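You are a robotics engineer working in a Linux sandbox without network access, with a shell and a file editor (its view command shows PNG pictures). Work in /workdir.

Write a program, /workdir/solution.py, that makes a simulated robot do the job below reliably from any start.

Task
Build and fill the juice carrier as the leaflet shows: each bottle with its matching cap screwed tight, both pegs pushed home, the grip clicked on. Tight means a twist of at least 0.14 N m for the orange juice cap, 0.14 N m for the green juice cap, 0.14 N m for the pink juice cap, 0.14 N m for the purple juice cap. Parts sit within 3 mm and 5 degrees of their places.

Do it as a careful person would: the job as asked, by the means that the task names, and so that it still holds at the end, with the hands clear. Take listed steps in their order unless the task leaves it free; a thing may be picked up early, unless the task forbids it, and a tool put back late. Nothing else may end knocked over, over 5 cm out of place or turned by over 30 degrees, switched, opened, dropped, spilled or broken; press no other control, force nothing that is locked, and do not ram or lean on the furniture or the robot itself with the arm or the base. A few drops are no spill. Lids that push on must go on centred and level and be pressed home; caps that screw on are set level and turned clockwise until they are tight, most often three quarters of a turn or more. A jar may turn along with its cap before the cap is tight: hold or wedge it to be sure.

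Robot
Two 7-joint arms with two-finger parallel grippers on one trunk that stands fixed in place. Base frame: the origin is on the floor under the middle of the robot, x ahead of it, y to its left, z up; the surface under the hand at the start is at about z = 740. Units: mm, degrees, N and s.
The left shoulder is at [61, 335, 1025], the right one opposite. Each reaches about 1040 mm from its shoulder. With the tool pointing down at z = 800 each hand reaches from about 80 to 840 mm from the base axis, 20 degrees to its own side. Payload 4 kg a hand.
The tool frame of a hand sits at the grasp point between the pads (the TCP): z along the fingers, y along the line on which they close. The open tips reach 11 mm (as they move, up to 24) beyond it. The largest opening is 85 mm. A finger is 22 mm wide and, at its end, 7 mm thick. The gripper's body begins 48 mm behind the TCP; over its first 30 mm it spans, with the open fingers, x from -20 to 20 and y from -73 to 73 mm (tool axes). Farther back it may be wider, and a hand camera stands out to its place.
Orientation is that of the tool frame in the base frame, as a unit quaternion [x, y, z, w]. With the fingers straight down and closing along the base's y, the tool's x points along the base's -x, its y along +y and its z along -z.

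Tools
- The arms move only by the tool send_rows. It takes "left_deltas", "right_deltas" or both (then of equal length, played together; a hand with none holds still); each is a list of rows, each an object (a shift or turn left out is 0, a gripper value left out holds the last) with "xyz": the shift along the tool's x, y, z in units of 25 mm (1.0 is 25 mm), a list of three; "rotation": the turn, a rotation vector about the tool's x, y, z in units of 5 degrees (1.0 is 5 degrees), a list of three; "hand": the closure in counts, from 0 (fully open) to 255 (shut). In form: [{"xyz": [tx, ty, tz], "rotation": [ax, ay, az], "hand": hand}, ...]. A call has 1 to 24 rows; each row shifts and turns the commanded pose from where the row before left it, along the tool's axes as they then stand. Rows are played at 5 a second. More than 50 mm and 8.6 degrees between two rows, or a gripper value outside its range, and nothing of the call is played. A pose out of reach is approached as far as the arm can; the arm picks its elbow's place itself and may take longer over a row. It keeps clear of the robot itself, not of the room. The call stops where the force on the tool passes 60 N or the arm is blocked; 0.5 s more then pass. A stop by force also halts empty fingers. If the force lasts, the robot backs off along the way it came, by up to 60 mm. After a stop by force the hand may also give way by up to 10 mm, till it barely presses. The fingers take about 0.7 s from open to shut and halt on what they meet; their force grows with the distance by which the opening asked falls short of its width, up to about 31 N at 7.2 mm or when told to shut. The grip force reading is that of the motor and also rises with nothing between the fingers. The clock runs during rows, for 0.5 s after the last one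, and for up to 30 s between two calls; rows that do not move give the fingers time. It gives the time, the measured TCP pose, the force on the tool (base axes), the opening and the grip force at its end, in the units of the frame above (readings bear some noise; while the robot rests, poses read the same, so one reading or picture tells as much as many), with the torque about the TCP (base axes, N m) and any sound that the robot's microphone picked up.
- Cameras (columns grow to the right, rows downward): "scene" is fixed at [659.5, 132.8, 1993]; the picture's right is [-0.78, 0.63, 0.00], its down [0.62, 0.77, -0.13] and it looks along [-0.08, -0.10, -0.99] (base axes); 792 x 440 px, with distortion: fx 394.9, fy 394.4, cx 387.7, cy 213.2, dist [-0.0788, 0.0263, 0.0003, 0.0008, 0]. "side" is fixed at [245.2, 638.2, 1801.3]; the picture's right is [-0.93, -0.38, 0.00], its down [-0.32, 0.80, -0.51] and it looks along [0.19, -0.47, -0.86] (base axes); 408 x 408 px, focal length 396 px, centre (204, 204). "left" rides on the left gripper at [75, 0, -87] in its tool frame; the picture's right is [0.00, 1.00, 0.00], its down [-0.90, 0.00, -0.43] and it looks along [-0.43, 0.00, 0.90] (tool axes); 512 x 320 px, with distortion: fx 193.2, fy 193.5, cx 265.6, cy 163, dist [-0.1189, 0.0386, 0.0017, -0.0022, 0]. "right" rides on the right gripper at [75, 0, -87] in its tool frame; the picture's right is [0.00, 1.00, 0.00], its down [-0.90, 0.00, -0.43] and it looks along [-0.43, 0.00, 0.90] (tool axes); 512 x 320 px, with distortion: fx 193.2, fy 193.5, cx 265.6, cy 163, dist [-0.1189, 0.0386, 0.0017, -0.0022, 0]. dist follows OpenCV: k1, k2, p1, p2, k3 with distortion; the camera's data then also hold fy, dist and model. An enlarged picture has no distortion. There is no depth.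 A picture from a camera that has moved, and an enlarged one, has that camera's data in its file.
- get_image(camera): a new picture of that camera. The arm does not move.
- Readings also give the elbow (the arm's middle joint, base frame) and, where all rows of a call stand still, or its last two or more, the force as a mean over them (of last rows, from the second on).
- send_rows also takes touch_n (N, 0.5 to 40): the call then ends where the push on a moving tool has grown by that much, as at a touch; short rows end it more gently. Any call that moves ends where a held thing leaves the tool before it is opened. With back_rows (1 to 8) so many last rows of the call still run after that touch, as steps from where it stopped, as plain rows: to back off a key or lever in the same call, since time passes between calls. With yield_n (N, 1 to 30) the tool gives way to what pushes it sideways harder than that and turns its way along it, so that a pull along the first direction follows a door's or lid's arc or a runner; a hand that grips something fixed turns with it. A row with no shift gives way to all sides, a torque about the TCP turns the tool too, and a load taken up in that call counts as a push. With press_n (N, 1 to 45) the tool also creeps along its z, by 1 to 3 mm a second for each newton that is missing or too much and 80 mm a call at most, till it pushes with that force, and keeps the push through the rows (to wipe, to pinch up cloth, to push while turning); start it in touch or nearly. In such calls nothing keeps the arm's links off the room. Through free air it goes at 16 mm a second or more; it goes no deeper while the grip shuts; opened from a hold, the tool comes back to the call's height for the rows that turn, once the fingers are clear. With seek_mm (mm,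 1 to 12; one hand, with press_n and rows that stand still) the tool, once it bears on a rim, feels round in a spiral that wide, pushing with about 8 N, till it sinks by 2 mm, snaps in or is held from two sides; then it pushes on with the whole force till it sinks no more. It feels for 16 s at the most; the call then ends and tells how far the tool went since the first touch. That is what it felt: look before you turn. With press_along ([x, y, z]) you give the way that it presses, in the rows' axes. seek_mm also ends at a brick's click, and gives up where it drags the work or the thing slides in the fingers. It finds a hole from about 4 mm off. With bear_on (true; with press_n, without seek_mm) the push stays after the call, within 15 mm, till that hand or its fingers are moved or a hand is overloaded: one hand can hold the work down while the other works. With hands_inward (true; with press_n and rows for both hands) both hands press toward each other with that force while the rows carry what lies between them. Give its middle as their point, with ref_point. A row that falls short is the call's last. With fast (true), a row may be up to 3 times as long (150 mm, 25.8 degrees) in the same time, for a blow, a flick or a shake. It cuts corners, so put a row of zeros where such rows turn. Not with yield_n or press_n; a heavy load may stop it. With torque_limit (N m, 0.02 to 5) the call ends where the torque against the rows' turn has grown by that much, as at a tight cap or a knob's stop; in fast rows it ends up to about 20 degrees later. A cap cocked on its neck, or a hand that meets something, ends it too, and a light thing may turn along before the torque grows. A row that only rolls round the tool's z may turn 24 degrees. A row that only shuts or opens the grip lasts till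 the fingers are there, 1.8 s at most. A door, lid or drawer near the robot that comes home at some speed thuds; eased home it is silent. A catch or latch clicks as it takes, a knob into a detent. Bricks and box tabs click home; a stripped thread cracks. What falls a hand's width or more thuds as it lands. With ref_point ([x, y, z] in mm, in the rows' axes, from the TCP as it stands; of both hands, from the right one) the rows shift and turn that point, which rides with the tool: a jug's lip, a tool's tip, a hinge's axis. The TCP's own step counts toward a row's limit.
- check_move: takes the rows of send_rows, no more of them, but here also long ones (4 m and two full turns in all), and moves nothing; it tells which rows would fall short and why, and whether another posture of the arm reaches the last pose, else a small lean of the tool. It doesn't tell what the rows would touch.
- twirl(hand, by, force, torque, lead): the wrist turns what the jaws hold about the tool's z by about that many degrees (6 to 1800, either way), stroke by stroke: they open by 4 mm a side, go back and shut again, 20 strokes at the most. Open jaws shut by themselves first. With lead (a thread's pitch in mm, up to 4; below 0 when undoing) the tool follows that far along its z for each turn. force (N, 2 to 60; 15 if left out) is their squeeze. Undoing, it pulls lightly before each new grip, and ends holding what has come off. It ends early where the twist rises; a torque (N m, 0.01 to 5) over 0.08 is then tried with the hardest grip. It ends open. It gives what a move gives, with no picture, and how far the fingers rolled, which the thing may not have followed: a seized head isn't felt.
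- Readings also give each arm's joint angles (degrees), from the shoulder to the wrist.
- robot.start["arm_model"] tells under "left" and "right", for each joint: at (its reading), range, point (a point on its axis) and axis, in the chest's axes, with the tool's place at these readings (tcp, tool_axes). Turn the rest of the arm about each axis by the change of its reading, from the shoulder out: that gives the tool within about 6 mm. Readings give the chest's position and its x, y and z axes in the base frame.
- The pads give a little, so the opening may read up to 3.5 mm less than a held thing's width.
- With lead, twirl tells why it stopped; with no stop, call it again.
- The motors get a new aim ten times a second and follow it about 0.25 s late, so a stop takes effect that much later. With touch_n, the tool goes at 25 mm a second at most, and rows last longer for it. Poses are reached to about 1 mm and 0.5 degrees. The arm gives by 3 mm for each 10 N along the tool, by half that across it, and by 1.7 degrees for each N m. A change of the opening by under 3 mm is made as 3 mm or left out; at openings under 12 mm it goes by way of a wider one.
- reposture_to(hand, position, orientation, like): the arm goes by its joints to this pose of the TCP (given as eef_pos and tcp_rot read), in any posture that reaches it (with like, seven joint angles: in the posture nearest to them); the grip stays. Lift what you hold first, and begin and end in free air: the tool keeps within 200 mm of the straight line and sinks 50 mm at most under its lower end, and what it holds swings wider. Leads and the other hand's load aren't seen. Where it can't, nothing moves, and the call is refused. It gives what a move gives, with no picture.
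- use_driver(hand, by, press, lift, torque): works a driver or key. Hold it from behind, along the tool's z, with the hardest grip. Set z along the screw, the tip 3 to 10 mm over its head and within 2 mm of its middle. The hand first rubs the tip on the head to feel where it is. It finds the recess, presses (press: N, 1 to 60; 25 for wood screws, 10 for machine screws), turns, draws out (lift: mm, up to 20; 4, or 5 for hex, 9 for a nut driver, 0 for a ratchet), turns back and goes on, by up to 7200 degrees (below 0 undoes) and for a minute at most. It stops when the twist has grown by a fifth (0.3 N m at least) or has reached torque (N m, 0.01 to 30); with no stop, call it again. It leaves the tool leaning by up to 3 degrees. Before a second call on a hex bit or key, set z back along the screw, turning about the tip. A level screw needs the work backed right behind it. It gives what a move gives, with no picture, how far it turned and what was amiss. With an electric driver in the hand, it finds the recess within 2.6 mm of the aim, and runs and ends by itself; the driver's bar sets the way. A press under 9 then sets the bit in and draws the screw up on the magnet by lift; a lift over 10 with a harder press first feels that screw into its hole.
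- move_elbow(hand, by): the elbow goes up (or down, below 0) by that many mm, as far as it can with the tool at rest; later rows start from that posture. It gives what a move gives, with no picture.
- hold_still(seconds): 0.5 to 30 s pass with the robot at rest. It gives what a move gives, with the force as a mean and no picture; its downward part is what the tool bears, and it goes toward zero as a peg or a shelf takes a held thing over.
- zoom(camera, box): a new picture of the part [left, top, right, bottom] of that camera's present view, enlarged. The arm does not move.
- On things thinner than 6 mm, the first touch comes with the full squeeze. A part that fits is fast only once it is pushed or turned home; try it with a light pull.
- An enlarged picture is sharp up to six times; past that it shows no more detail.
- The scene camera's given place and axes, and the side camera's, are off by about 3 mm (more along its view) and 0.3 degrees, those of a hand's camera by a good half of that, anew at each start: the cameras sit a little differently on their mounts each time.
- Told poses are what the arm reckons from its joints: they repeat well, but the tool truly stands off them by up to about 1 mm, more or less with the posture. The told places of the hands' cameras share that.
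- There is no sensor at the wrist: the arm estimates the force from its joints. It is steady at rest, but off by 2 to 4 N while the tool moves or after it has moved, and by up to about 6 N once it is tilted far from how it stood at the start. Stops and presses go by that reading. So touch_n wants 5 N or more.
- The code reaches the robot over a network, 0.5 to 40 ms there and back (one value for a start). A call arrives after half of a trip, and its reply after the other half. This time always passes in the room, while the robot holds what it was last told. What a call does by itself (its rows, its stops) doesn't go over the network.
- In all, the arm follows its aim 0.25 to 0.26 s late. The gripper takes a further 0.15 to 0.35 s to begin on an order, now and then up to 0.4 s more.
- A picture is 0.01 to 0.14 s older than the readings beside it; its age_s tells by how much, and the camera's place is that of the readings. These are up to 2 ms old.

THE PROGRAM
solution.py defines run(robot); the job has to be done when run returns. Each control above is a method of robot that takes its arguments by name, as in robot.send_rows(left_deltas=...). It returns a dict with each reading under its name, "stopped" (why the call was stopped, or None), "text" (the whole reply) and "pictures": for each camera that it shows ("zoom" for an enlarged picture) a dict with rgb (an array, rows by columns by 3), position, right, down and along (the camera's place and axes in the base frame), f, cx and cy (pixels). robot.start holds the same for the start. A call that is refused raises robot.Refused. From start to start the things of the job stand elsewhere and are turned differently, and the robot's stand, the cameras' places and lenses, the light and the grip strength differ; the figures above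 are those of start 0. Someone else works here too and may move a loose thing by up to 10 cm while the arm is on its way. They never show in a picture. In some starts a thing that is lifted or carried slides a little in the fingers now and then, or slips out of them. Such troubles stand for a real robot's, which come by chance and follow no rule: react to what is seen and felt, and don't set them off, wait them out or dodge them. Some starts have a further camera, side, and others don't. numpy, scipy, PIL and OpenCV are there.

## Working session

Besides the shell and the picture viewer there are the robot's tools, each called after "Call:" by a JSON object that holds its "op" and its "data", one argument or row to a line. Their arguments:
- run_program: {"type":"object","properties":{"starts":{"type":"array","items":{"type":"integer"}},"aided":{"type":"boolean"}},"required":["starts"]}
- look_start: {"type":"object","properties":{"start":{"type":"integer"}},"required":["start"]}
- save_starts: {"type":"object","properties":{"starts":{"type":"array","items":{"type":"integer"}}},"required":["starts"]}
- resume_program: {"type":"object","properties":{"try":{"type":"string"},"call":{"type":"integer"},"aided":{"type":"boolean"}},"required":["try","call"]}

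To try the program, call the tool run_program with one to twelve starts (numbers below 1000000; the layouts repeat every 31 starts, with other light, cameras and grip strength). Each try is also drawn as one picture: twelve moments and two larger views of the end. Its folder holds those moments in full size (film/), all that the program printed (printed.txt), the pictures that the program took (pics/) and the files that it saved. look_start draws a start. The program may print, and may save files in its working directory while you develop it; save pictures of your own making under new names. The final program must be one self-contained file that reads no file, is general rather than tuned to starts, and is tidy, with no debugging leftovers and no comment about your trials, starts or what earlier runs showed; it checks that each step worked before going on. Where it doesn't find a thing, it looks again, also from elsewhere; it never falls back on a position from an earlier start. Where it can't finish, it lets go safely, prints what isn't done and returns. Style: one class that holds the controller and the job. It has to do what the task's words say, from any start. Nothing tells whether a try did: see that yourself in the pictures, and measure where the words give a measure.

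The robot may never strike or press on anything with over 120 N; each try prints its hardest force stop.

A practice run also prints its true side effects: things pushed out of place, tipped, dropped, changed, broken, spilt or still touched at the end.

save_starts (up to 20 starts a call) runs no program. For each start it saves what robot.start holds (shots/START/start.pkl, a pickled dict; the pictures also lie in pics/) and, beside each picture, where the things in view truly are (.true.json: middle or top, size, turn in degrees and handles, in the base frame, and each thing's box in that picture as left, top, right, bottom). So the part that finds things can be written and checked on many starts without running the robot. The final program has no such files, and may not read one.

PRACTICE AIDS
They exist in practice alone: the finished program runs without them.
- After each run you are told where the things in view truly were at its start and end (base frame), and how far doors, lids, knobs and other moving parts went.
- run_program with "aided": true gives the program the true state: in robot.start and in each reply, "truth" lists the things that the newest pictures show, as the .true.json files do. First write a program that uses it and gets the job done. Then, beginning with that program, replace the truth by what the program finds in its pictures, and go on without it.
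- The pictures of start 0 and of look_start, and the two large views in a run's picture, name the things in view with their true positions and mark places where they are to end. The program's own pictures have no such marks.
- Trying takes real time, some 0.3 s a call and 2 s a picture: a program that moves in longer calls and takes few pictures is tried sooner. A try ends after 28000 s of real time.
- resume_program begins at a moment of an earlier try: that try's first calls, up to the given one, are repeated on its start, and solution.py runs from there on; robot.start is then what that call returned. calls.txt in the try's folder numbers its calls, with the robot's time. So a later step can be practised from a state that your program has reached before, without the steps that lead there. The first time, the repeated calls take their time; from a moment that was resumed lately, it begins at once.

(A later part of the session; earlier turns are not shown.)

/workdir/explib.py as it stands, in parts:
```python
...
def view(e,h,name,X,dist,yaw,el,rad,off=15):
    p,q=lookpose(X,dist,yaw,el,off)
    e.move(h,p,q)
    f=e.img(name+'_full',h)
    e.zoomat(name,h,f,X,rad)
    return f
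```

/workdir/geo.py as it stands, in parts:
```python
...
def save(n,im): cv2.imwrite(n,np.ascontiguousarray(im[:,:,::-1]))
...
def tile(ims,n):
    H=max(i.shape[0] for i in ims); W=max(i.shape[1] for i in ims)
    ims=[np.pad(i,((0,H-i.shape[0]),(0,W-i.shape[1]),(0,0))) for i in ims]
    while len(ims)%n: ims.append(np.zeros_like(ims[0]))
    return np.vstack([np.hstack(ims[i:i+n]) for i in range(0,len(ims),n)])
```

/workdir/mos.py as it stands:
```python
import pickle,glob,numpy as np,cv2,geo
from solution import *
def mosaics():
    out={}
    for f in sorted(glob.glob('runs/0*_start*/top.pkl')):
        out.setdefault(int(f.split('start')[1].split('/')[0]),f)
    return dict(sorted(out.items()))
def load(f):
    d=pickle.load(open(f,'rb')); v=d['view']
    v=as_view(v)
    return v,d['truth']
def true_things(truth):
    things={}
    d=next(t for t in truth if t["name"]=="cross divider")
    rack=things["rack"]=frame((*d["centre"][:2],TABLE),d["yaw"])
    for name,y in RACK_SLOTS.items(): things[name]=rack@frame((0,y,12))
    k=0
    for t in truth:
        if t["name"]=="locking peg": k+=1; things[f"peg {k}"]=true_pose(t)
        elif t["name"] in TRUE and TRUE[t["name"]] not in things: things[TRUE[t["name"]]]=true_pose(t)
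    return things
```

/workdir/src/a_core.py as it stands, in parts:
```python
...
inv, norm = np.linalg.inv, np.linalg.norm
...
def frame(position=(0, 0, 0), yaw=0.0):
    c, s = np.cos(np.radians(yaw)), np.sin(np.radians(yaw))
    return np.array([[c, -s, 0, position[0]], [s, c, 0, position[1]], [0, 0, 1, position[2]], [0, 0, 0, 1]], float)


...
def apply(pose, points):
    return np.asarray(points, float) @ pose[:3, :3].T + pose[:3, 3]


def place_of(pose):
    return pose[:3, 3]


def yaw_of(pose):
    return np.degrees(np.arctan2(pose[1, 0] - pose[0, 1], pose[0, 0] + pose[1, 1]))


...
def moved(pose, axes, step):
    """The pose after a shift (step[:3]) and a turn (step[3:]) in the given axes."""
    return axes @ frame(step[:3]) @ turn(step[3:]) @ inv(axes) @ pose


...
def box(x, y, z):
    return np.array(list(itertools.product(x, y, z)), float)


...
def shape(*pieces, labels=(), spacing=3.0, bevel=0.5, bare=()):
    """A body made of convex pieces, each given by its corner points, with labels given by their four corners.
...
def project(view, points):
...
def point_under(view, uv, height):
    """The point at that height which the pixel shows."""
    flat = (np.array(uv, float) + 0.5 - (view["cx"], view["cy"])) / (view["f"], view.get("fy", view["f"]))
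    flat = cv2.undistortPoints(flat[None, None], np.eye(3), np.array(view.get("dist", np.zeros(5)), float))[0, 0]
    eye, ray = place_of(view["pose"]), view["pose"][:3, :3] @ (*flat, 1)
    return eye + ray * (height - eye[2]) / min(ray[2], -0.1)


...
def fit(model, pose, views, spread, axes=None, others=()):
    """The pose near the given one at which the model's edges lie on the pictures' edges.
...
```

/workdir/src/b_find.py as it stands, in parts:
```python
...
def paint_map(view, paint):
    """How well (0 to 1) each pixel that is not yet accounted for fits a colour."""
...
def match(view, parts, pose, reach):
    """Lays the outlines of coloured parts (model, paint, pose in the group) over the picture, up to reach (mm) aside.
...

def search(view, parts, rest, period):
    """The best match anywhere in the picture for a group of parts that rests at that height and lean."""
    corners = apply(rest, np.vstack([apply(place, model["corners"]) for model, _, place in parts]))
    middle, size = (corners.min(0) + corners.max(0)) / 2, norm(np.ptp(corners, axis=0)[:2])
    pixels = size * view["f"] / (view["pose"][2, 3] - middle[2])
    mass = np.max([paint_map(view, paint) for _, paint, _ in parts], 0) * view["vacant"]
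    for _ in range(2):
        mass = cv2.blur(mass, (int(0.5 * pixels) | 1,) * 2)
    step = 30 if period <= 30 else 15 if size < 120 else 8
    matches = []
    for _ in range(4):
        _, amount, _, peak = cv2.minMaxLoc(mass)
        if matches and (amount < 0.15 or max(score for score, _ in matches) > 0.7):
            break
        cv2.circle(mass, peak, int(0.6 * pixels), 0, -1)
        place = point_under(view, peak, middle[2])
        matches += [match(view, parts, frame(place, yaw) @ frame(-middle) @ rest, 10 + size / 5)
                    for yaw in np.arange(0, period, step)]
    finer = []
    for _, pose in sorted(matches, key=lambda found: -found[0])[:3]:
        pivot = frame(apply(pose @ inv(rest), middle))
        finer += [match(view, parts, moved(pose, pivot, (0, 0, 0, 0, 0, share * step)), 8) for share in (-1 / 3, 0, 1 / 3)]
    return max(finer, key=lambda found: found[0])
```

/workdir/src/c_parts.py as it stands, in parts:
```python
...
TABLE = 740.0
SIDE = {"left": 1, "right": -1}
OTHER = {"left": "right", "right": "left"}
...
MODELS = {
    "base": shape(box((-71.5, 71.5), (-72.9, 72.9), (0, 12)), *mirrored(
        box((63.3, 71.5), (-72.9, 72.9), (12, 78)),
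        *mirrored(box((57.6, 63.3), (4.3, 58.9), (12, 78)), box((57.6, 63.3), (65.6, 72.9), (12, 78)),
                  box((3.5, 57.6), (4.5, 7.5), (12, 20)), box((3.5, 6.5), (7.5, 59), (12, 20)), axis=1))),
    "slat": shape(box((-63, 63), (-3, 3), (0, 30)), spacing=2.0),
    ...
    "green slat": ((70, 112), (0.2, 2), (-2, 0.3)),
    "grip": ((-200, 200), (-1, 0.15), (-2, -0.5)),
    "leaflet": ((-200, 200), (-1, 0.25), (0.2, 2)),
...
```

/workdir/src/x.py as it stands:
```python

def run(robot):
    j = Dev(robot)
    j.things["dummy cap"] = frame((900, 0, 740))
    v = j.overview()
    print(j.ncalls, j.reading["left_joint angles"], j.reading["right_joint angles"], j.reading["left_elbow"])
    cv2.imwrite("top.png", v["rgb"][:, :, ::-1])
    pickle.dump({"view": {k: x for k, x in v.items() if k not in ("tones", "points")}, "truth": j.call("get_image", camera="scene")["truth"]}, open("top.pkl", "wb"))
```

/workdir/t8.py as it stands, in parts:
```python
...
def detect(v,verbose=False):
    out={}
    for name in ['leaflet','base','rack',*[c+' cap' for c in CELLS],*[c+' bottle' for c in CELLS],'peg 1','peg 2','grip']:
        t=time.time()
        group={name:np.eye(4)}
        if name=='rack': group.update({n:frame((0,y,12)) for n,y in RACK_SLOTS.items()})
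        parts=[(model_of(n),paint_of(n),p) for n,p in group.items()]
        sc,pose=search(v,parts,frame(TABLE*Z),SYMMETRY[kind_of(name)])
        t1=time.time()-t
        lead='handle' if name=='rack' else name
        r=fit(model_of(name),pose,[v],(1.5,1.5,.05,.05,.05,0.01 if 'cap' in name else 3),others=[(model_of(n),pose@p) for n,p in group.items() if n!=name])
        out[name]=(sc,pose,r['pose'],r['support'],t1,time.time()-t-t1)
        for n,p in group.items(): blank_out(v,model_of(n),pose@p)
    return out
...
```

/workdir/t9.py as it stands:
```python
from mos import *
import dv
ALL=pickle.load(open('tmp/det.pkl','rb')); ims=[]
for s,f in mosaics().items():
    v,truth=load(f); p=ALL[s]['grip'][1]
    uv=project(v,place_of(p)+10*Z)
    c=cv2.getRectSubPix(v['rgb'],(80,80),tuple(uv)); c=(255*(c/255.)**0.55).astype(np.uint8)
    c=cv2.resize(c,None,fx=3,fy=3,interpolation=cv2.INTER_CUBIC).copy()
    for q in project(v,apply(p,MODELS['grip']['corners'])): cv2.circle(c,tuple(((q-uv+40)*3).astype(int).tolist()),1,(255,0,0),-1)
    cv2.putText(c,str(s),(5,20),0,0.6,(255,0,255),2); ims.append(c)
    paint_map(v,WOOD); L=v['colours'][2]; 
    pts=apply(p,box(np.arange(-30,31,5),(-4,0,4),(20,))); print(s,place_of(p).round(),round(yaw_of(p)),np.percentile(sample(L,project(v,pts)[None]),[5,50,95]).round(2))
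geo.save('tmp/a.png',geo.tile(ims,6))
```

View /workdir/tmp/a.png

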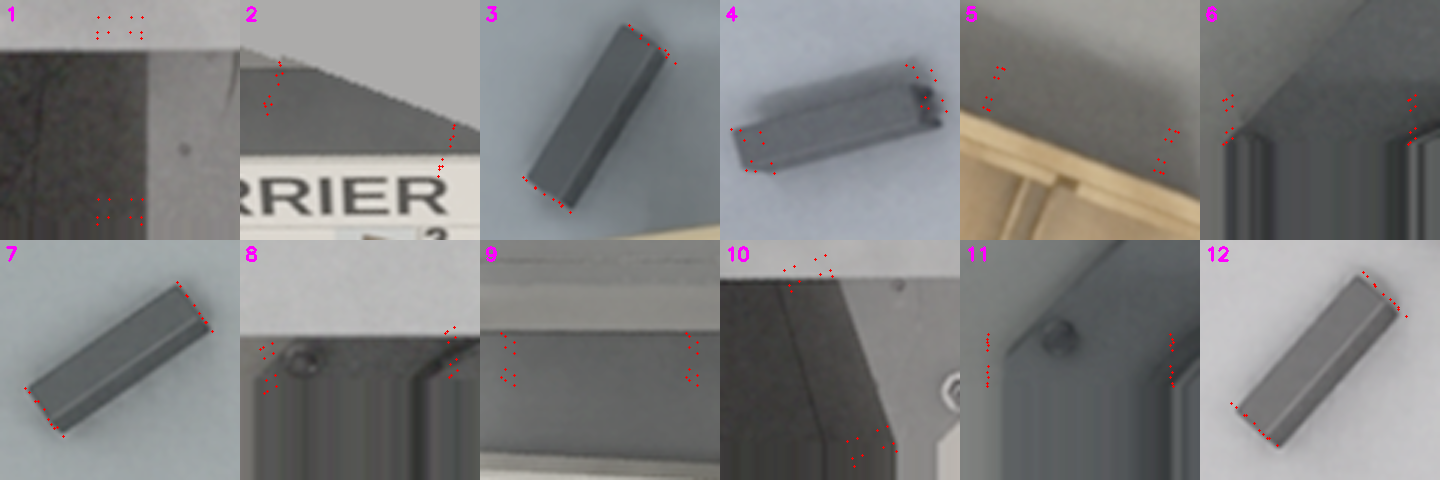

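```bash
cd /workdir; python3 - <<'E'
b=open('src/b_find.py').read()
i=b.index('def search(')
b=b[:i]+'''def settle(view, parts, rest, pose, reach, sweep):
    """Matches a group that rests in that way near the pose, then fits its first part's edges.

    Returns the pose and its merit: 1 for a thing in plain sight, about half of that for a half hidden one.
    """
    pivot = pose @ inv(rest) @ frame(apply(rest, parts[0][0]["bounds"].mean(0)))
    score, pose = max((match(view, parts, moved(pose, pivot, (0, 0, 0, 0, 0, angle)), reach)
                       for angle in {-sweep, 0, sweep}), key=lambda found: found[0])
    result = fit(parts[0][0], pose, [view], (2, 2, 0.05, 0.01, 0.01, 0.01 + sweep), frame(place_of(pose)),
                 [(model, pose @ place) for model, _, place in parts[1:]])
    return result["pose"], score * (0.6 + 0.6 * result["support"])


def search(view, parts, rest, period):
    """Pose and merit of the best match anywhere on the table, for a group that rests at that height and lean."""
    corners = apply(rest, np.vstack([apply(place, model["corners"]) for model, _, place in parts]))
    middle, size = (corners.min(0) + corners.max(0)) / 2, norm(np.ptp(corners, axis=0)[:2])
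    pixels = size * view["f"] / (view["pose"][2, 3] - middle[2])
    mass = np.max([paint_map(view, paint) for _, paint, _ in parts], 0) * view["vacant"]
    inner, outer = [cv2.blur(cv2.blur(mass, (n, n)), (n, n)) for n in (int(0.4 * pixels) | 1, int(pixels) | 1)]
    contrast, step = inner - outer, 30 if period <= 30 else 15 if size < 120 else 8
    best, tried = (rest, 0.0), 0
    while best[1] < 0.8 and tried < 5 and contrast.max() > 0.06:
        peak = cv2.minMaxLoc(contrast)[3]
        cv2.circle(contrast, peak, int(0.6 * pixels) + 1, 0, -1)
        place = point_under(view, peak, middle[2])
        if (WORK_AREA[0] < place[:2]).all() and (place[:2] < WORK_AREA[1]).all():
            tried += 1
            score, pose = max((match(view, parts, frame(place, yaw) @ frame(-middle) @ rest, 10 + size / 5)
                               for yaw in np.arange(0, period, step)), key=lambda found: found[0])
            if score > 0.75 * best[1]:
                best = max(best, settle(view, parts, rest, pose, 8, step / 3 * (period > 30)), key=lambda found: found[1])
    return best
'''
open('src/b_find.py','w').write(b)
c=open('src/c_parts.py').read()
c=c.replace('''SIDE = {"left"''','''WORK_AREA = np.array([(285.0, -720.0), (1060.0, 720.0)])
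SIDE = {"left"''',1).replace('(-2, -0.5)),','(-2, -0.48)),')
open('src/c_parts.py','w').write(c)
t=open('t8.py').read()
t=t.replace("sc,pose=search(","pose,sc=search(")
open('t8.py','w').write(t)
E
./build.sh dev.py x.py; python3 t8.py | sed 's/ [0-9]*\/[0-9]*>/ /g'; python3 t9.py
```

```text
ok 0.7
1 lel 0.76 s0.96 | bab 1.07 0/0 | rar 0.61 3/0 | puc 1.03 s0.82 | pic 1.10 2/0 | orc 0.91 2/0 | grc 1.12 1/0 | pub 0.88 1/0 | pib 0.89 1/1 | orb 0.89 0/0 | grb 0.80 2/0 | pe1 0.94 0/0 | pe2 0.83 0/0 | grg 0.59 s0.70 t 2.9 0.4
2 lel 0.56 s0.63 | bab 1.10 0/0 | rar 0.70 3/0 | puc 1.08 s0.91 | pic 1.08 2/0 | orc 0.92 2/0 | grc 0.99 3/0 | pub 0.66 3/1 | pib 0.98 0/0 | orb 0.95 1/0 | grb 0.93 0/0 | pe1 1.00 2/0 | pe2 0.91 1/1 | grg 0.95 s0.93 t 2.9 0.4
3 lel 0.61 s0.80 | bab 1.16 0/0 | rar 0.82 5/0 | puc 1.08 s0.89 | pic 1.08 3/0 | orc 0.89 2/0 | grc 1.00 2/0 | pub 0.64 2/0 | pib 0.95 3/1 | orb 0.81 1/1 | grb 0.96 1/1 | pe1 0.97 3/0 | pe2 0.82 4/2 | grg 0.92 s0.99 t 1.8 0.3
4 lel 0.52 s0.71 | bab 1.14 0/0 | rar 0.72 3/0 | puc 1.15 s1.00 | pic 1.17 1/0 | orc 0.89 3/0 | grc 1.16 2/0 | pub 0.61 1/2 | pib 0.93 1/1 | orb 0.89 1/3 | grb 0.77 1/0 | pe1 0.94 1/0 | pe2 0.91 2/1 | grg 0.86 s0.71 t 2.3 0.3
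5 lel 0.52 s0.60 | bab 1.08 0/0 | rar 0.70 4/0 | puc 1.05 s0.84 | pic 1.09 1/0 | orc 0.84 1/0 | grc 0.92 1/0 | pub 0.58 0/1 | pib 0.94 1/0 | orb 0.94 1/1 | grb 0.75 1/0 | pe1 0.94 2/1 | pe2 0.89 2/2 | grg 0.54 s0.90 t 2.5 0.4
6 lel 0.44 s0.65 | bab 1.17 0/0 | rar 0.80 1/0 | puc 1.06 s0.82 | pic 1.08 1/0 | orc 0.91 1/0 | grc 1.05 0/0 | pub 0.65 1/0 | pib 1.06 1/0 | orb 0.89 1/2 | grb 0.88 1/0 | pe1 0.91 3/1 | pe2 0.97 3/1 | grg 1.06 s0.87 t 2.4 0.4
7 lel 0.57 s0.67 | bab 1.12 0/0 | rar 0.79 2/0 | puc 1.09 s0.91 | pic 1.08 1/0 | orc 0.81 2/0 | grc 0.99 0/0 | pub 0.70 1/1 | pib 0.92 1/0 | orb 0.89 2/1 | grb 0.82 0/1 | pe1 0.91 1/1 | pe2 1.02 0/0 | grg 1.08 s1.00 t 3.5 0.4
8 lel 0.39 s0.44 | bab 1.13 0/0 | rar 0.83 1/1 | puc 1.04 s0.80 | pic 1.02 3/0 | orc 0.90 3/0 | grc 1.15 1/0 | pub 0.59 2/1 | pib 0.97 3/0 | orb 0.84 2/0 | grb 0.89 3/0 | pe1 0.91 2/0 | pe2 0.92 1/2 | grg 0.87 s0.70 t 2.0 0.4
9 lel 0.48 s0.65 | bab 1.04 0/0 | rar 0.73 3/1 | puc 1.13 s0.93 | pic 1.11 2/0 | orc 0.83 1/0 | grc 1.00 3/0 | pub 0.55 2/1 | pib 0.92 1/0 | orb 0.87 3/2 | grb 0.84 4/1 | pe1 0.92 4/0 | pe2 0.86 3/0 | grg 1.02 s0.85 t 3.0 0.4
10 lel 0.39 s0.34 | bab 1.11 0/0 | rar 0.67 4/1 | puc 1.09 s0.99 | pic 1.12 1/0 | orc 0.89 1/0 | grc 1.06 1/0 | pub 0.64 1/2 | pib 0.87 2/0 | orb 0.73 2/0 | grb 0.83 1/1 | pe1 1.02 4/1 | pe2 0.93 3/0 | grg 0.94 s0.85 t 2.9 0.4
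11 lel 0.57 s0.61 | bab 1.06 0/0 | rar 0.83 2/0 | puc 0.97 s0.73 | pic 1.07 1/0 | orc 0.79 0/0 | grc 0.90 1/0 | pub 0.51 1/0 | pib 0.96 1/1 | orb 0.64 1/2 | grb 0.80 1/1 | pe1 0.99 1/1 | pe2 0.97 1/2 | grg 1.00 s0.91 t 2.0 0.4
12 lel 0.40 s0.22 | bab 1.13 0/0 | rar 0.77 2/0 | puc 1.10 s0.89 | pic 1.06 2/0 | orc 0.81 3/0 | grc 1.00 2/0 | pub 0.67 1/0 | pib 0.85 2/1 | orb 0.83 2/1 | grb 0.97 1/0 | pe1 0.88 2/1 | pe2 0.97 1/0 | grg 1.06 s1.00 t 3.4 0.4
1 [405. 188. 740.] 94 [-0.4  -0.37 -0.34]
2 [846. 351. 740.] 9 [-0.73 -0.6  -0.58]
3 [858. 389. 740.] 148 [-0.7  -0.68 -0.65]
4 [715. 454. 740.] 105 [-0.61 -0.6  -0.59]
5 [468. 286. 740.] 164 [-0.43 -0.42 -0.41]
6 [526. 435. 740.] 135 [-0.59 -0.58 -0.57]
7 [425. 350. 740.] 125 [-0.55 -0.54 -0.53]
8 [391. 125. 740.] 87 [-0.52 -0.51 -0.49]
9 [656. 556. 740.] 142 [-0.58 -0.57 -0.57]
10 [888. 155. 740.] 78 [-0.7  -0.67 -0.62]
11 [705. 379. 740.] 26 [-0.58 -0.57 -0.55]
12 [500. 286. 740.] 138 [-0.56 -0.55 -0.54]
```

View /workdir/tmp/a.png

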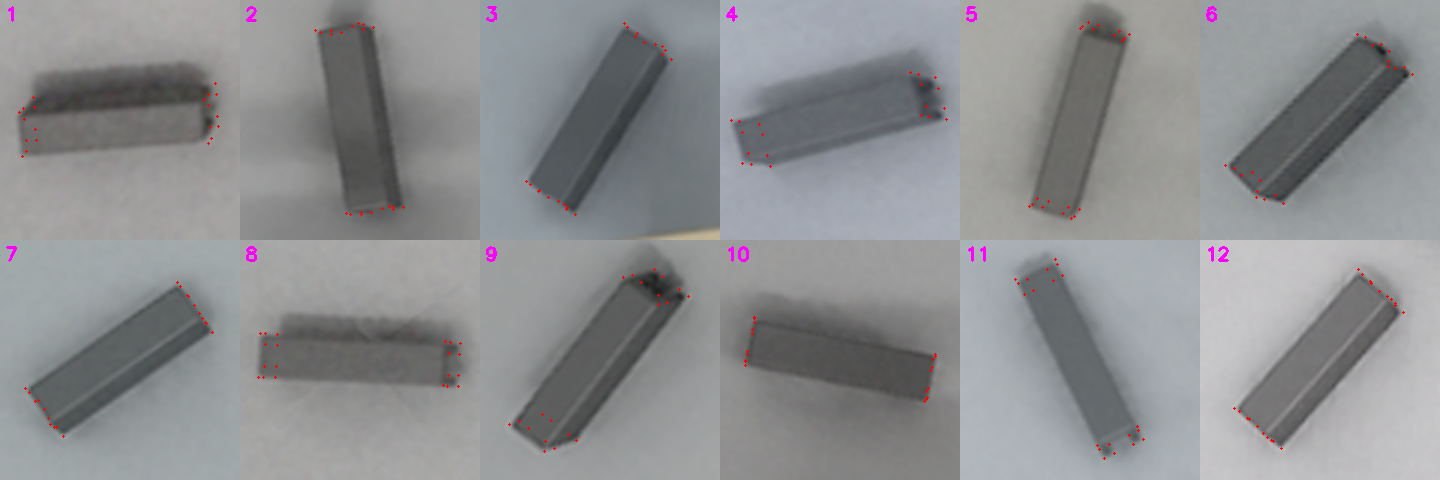

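```bash
cd /workdir; cat > t10.py <<'E'
from mos import *
import dv
ALL=pickle.load(open('tmp/det.pkl','rb')); ims=[]
def build(w,d,h): return shape(np.vstack([box((0,1),(-w,w),(0,)),box((d,d+1),(-w,w),(h,))]),spacing=8.0)
for s,f in mosaics().items():
    v,truth=load(f); p=ALL[s]['leaflet'][1]
    c=v['rgb'].copy()
    for pc in MODELS['leaflet']['pieces']:
        q=project(v,apply(p,pc)).astype(int)
        for a,b in itertools.combinations(q,2): cv2.line(c,tuple(a.tolist()),tuple(b.tolist()),(255,0,0),1)
    c=cv2.resize(c[:450,350:1150],None,fx=0.48,fy=0.48,interpolation=cv2.INTER_AREA).copy(); cv2.putText(c,str(s),(5,20),0,0.6,(255,0,255),2); ims.append(c)
    print(s,place_of(p).round(),round(yaw_of(p)))
geo.save('tmp/a.png',geo.tile(ims,4))
E
python3 t10.py
```

```text
1 [ 888. -140.  740.] 2
2 [831.  -3. 740.] 0
3 [865.  13. 740.] -1
4 [856. -70. 740.] 2
5 [ 836. -228.  740.] 6
6 [ 882. -121.  740.] -3
7 [ 821. -104.  740.] 3
8 [ 982. -109.  740.] -174
9 [829. -13. 740.] -3
10 [ 916. -224.  740.] 1
11 [ 858. -157.  740.] 2
12 [ 712. -138.  740.] -5
```

View /workdir/tmp/a.png

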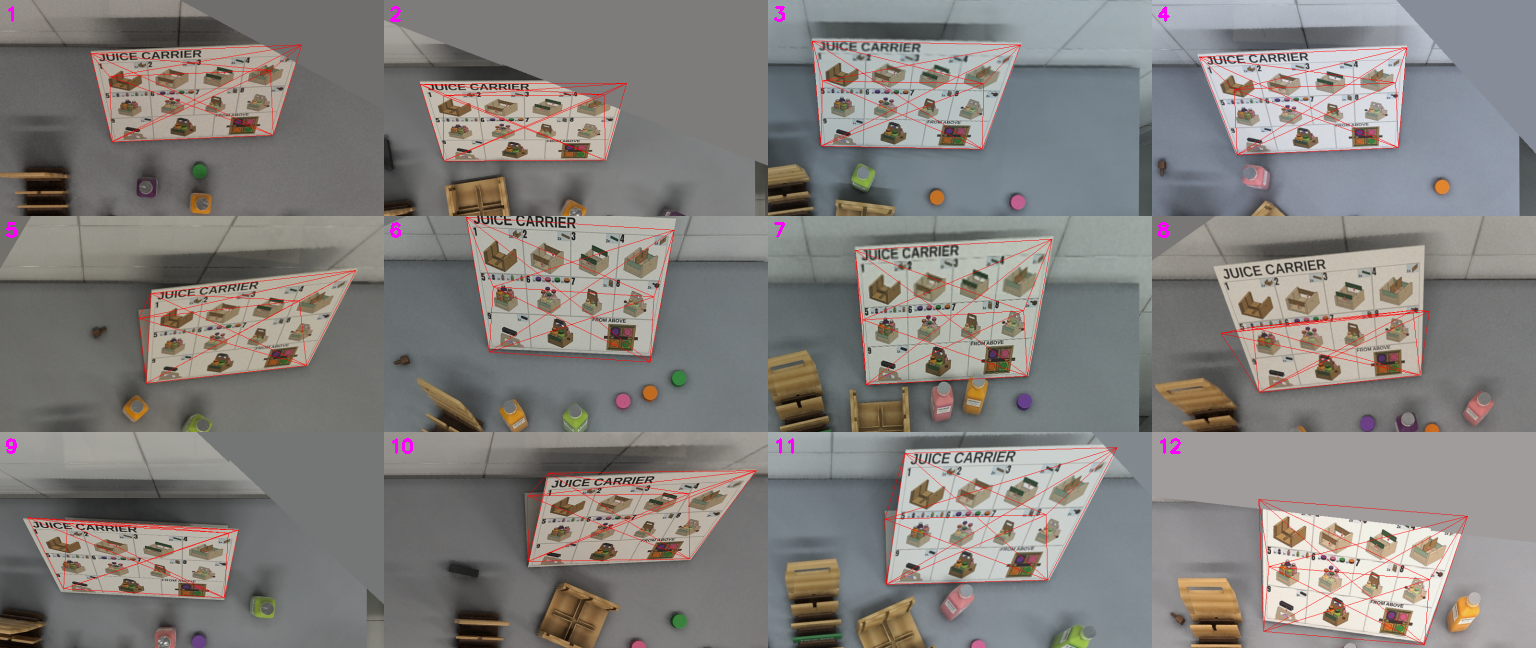

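```bash
cd /workdir; for r in 023 024 026 027 028; do echo "#### $r"; sed -n '/^def run(robot)/,$p' runs/${r}_start0/solution.py; done; grep -v "^   truth" runs/028_start0/printed.txt | cut -c1-170 | head -40; grep -v "^   truth" runs/023_start0/printed.txt | cut -c1-170 | tail -22
```

```text
#### 023
def run(robot):
    j = resume(robot, "/workdir/runs/021_start0/state_232.pkl")
    for c, w in (("green", "lime"), ("pink", "guava")):
        j.words = ("base", w, c + " j")
        j.screw_cap(c)
        j.mark(c)
    j.park("right")
    j.unwind("left")
    j.mark("parked")
#### 024
def run(robot):
    j = resume(robot, "/workdir/runs/023_start0/state_285.pkl")
    j.words = ("base", "handle")
    j.inspect("left", "base", upright_tool("left", place_of(j.pose("base")) + 200 * Z))
    name, seat, mouths = "handle", frame((0, 0, 12)), (66, 30, 8)
    hand, hold, goal, cost = j.choose(name, j.seats(name, seat), GRASPS["handle"], 74, ["left"])
    print(cost, posture(hand, j.pose(name) @ hold["pick"]).round(), posture(hand, goal @ hold["pose"]).round())
    seat = inv(j.pose("base")) @ goal
    j.take(hand, name, hold, 30)
    j.tell(); j.mark("taken")
    above = frame(74 * Z) @ seat
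    j.line_up(hand, ["base"], frame(60 * Z) @ above)
    print(j.reading["left_joint angles"])
    j.carry(hand, j.pose("base") @ above)
    j.tell(); print(place_of(j.pose(name)).round(1), yaw_of(j.pose(name)))
    j.mark("above")
    print(j.feed(hand, j.pose("base") @ seat, mouths))
    j.tell(); j.mark("fed")
#### 026
def run(robot):
    j = resume(robot, "/workdir/runs/025_start0/state_345.pkl")
    j.words = ("base", "peg")
    view = j.picture("left", j.corners("peg 2", "base"), 3)
    j.note("base", j.refine("base", view, 5, 3)["pose"])
    j.let_go("left", 30); j.built.append("peg 2")
    j.tell()
    j.start_peg("peg 1", [180])
    j.tell(); j.mark("pegs started")
    j.squeeze_pegs()
#### 027
def run(robot):
    j = resume(robot, "/workdir/runs/026_start0/state_371.pkl")
    j.words = ("base", "handle", "peg")
    base = j.pose("base")
    outward = {h: base[:3, 0] * SIDE[h] for h in SIDE}
    for d in (-20, -20, -15, 25, 45):
        rows = {}
        for hand in SIDE:
            goal = frame(d * outward[hand]) @ j.aim[hand]
            rows[f"{hand}_deltas"] = rows_along(j.aim[hand], poses_between(hand, j.aim[hand], goal, 4))
            j.aim[hand] = goal
        r = j.call("send_rows", **rows)
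        print(d, [round(j.force(h) @ outward[h], 1) for h in SIDE])
    j.tell()
    for hand in SIDE: j.slide(hand, j.aim[hand] @ frame(-60 * Z))
    j.things["grip"] = frame((647, 138.7, 740), 139.2)
    j.mark("squeezed")
    name = "grip"
    hand, hold, goal, cost = j.choose(name, j.seats(name, frame(182.5 * Z)), GRASPS["grip"], 30)
    print(hand, cost, tool_numbers(hand, goal @ hold["pose"]).round())
    seat = inv(j.pose("base")) @ goal
    j.take(hand, name, hold)
    j.line_up(hand, ["base", "handle"], inv(j.pose("handle")) @ goal @ frame((0, 25, 24)))
    goal = j.pose("handle") @ frame(-12 * Z) @ seat
    j.carry(hand, goal @ frame(24 * Z))
    j.mark("grip above")
    j.ease_in(hand, goal @ frame(17 * Z), 6, 0.8)
    for d in range(10, -9, -2):
        j.call("send_rows", **{hand + "_deltas": rows_along(j.aim[hand], [goal @ frame(d * Z) @ inv(j.held[hand][1])])})
        j.aim[hand] = goal @ frame(d * Z) @ inv(j.held[hand][1])
        print(d, j.force(hand), place_of(inv(goal) @ j.pose(name)).round(1))
    j.check_load(hand, j.picture(hand, j.corners(name), 20))
    j.mark("grip on")
#### 028
def run(robot):
    j = resume(robot, "/workdir/runs/027_start0/state_379.pkl")
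    j.words = ("base", "handle", "peg")
    name = "grip"
    hand, hold, goal, cost = j.choose(name, j.seats(name, frame(183 * Z)), GRASPS["grip"], 30)
    seat = inv(j.pose("base")) @ goal
    j.take(hand, name, hold)
    j.line_up(hand, ["base", "handle"], inv(j.pose("handle")) @ goal @ frame((0, 25, 24)))
    goal = j.pose("handle") @ frame(-12 * Z) @ seat
    j.carry(hand, goal @ frame(24 * Z))
    j.ease_in(hand, goal @ frame(17 * Z), 6, 0.8)
    j.lower(hand, goal @ frame(-2 * Z), 2, 7)
    j.let_go(hand, 28, 30)
    j.set_gap(hand, 0)
    j.mark("grip on")
    pusher = goal @ grasp((0, 0, 20), 0, 0, inset=0)["pose"]
    pusher = min((pusher, pusher @ frame(yaw=180)), key=lambda p: strain(hand, p))
    j.slide(hand, frame(6 * Z) @ pusher)
    for d in range(4, -32, -2):
        r = j.call("send_rows", **{hand + "_deltas": rows_along(j.aim[hand], [frame(d * Z) @ pusher])})
        j.aim[hand] = frame(d * Z) @ pusher
        print(d, j.force(hand), (place_of(j.tool(hand)) - place_of(pusher)).round(1))
        if j.force(hand)[2] > 48: break
    print(r["text"], r.keys())
    j.slide(hand, frame(70 * Z) @ pusher, gap=85)
    j.refine("grip", j.picture(hand, j.corners("grip"), 20), 2, 2)
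    j.park("left"); j.park("right")
    j.reach("right", tool_pose([430, -260, 900, 0, 0, -90 - 180]) @ turn(-20 * Y))
    j.picture("right", j.corners("base", "handle"), 20)
    j.reach("right", tool_pose([640, -130, 900, 0, 0, -18]))
    j.picture("right")
    j.park("right")
  f081 grip: sup 0.89/111 at [649.8 138.2 739.6] yaw 139.4 d [-2.5 -1.5 -0.4] [0.  0.  0.2]
gripped grip 17.9 [-1.2  0.   1.4] [ 0.5 -0.1  0.5]
lifted grip 17.9 [-2.2 -0.9 -1.1]
  f082 base: sup 0.88/169 at [437.3 -63.5 739.5] yaw 71.6 d [ 0.3 -1.4 -0.2] [ 0.  -0.   0.1]
  f083 handle: sup 0.70/120 at [437.6 -63.8 751.6] yaw 71.7 d [-0.2 -0.4  0.1] [ 0.  -0.   0.1]
  f084 grip: sup 0.84/96 at [412.8 -54.4 946.1] yaw 71.5 d [ 0.8 -0.3 -0.7] [-0.1 -0.4  0.1]
  ease True [-1.6 -0.6  0.7] [-0.6 -0.4 -6. ]
  lower False [-0.8  0.2 -1.7] [-1.8  1.3  4.8]
== grip on call 395 clock 898.0
4 [-0.9 -0.5  0.7] [ 0.4 -0.4  3.4]
2 [-1.  -0.4  2.1] [ 0.5 -0.4  1.8]
0 [-1.1 -0.1  4.8] [ 0.8 -0.5  1.7]
-2 [-0.9 -0.3  7.8] [ 0.8 -0.5  1.6]
-4 [-1.  -0.8 10.7] [ 0.6 -0.4  1.5]
-6 [-1.1 -0.3 13.1] [ 1.1 -0.9  1.5]
-8 [-1.5  0.1 16.1] [ 1.2 -0.9  1.4]
-10 [-2.   0.7 19.3] [ 1.3 -1.   1.3]
   [405] None ['heard: snap'] [[38.8, 36.1, -13.3, 71.5, 8.3, 72.6, 55.9]]
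-12 [-1.4  1.8 21.1] [ 1.4 -0.7  0.6]
-14 [-2.   2.6 23.9] [ 1.5 -0.7  0.5]
-16 [-2.4  3.1 27. ] [ 1.7 -0.8  0.5]
-18 [-1.9  2.9 29.3] [ 1.7 -0.8  0.5]
-20 [-2.4  3.5 32.5] [ 1.9 -0.9  0.5]
-22 [-3.   4.3 35.5] [ 1.9 -0.9  0.5]
-24 [-3.4  4.6 38.4] [ 2.2 -1.1  0.5]
-26 [-4.2  5.7 41.4] [ 2.4 -1.2  0.5]
-28 [-3.5  5.1 44. ] [ 2.3 -1.2  0.5]
-30 [-4.2  5.7 47. ] [ 2.3 -1.2  0.5]
clock: 911.8
left_eef_pos: [439.7, -64.8, 967.0]
left_tcp_rot: [-0.589, 0.808, -0.013, 0.004]
left_wrist_force: [-4.2, 5.7, 47.0]
left_moment: [0.58, -0.06, 0.02]
left_finger_gap: 0.0
left_gripper_force: 20.8
left_joint angles: [38.8, 35.7, -13.3, 72.3, 8.6, 71.4, 55.7]
left_elbow: [254.0, 181.1, 1367.2]
right_eef_pos: [258.8, -729.5, 1002.0]
right_tcp_rot: [0.912, -0.41, 0.0, 0.001]
right_wrist_force: [0.6, -0.6, -1.9]
   [250] stopped in row 5 (right hand): the force on the tool changed by as much as was asked; the commanded pose now l [] 
  lower True [-0.8 -0.1 -7.1] [ 0.4 -0.9  0.4]
cap at [  0.2  -0.8 110.1] 4.120540420223257
the twist at the wrist rose to the torque asked for 433.0 54.7
cap at [  1.6  -0.8 105.5]
  f059 base: sup 0.71/231 at [439.3 -59.2 740.4] yaw 74.8 d [ 2.4  2.4 -0.1] [-0.  -0.  -4.4]
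== green call 261 clock 644.3
  f060 pink cap: sup 0.97/77 at [ 697.  -333.2  740.5] yaw 83.0 d [-0.2 -0.1  0.5] [-0.  0.  0.]
gripped pink cap 36.9 [ 0.  -1.3  0.4] [ 0.1 -0.2  0.9]
lifted pink cap 36.9 [-0.2 -0.8 -1.9]
  f061 base: sup 0.73/196 at [438.4 -58.3 740.5] yaw 74.9 d [0.6 1.1 0.1] [0.  0.  0.1]
  f062 pink bottle: sup 0.52/86 at [414.3 -17.4 752.5] yaw 74.7 d [1.2 0.8 0.1] [-0.   0.  -0.2]
  f063 pink cap: sup 0.82/66 at [443.5 -48.  884.1] yaw -165.2 d [ 0.2 -0.3 -0.5] [ 0.1  0.1 -0. ]
  ease True [-0.1  0.5 -3. ] [ 0.   0.8 -9. ]
   [273] stopped in row 4 (right hand): the force on the tool changed by as much as was asked; the commanded pose now l [] 
  lower True [ 0.2  0.  -7.9] [-0.5  0.2 -0.3]
cap at [-1.000e-01  1.000e-01  1.109e+02] 4.9113027820957855
the twist at the wrist rose to the torque asked for 442.0 54.7
cap at [ -0.8   0.6 106. ]
  f064 base: sup 0.80/251 at [437.7 -59.5 740.4] yaw 72.1 d [-1.3  0.3 -0.1] [-0.   0.  -2.7]
== pink call 284 clock 709.6
== parked call 285 clock 715.2
```

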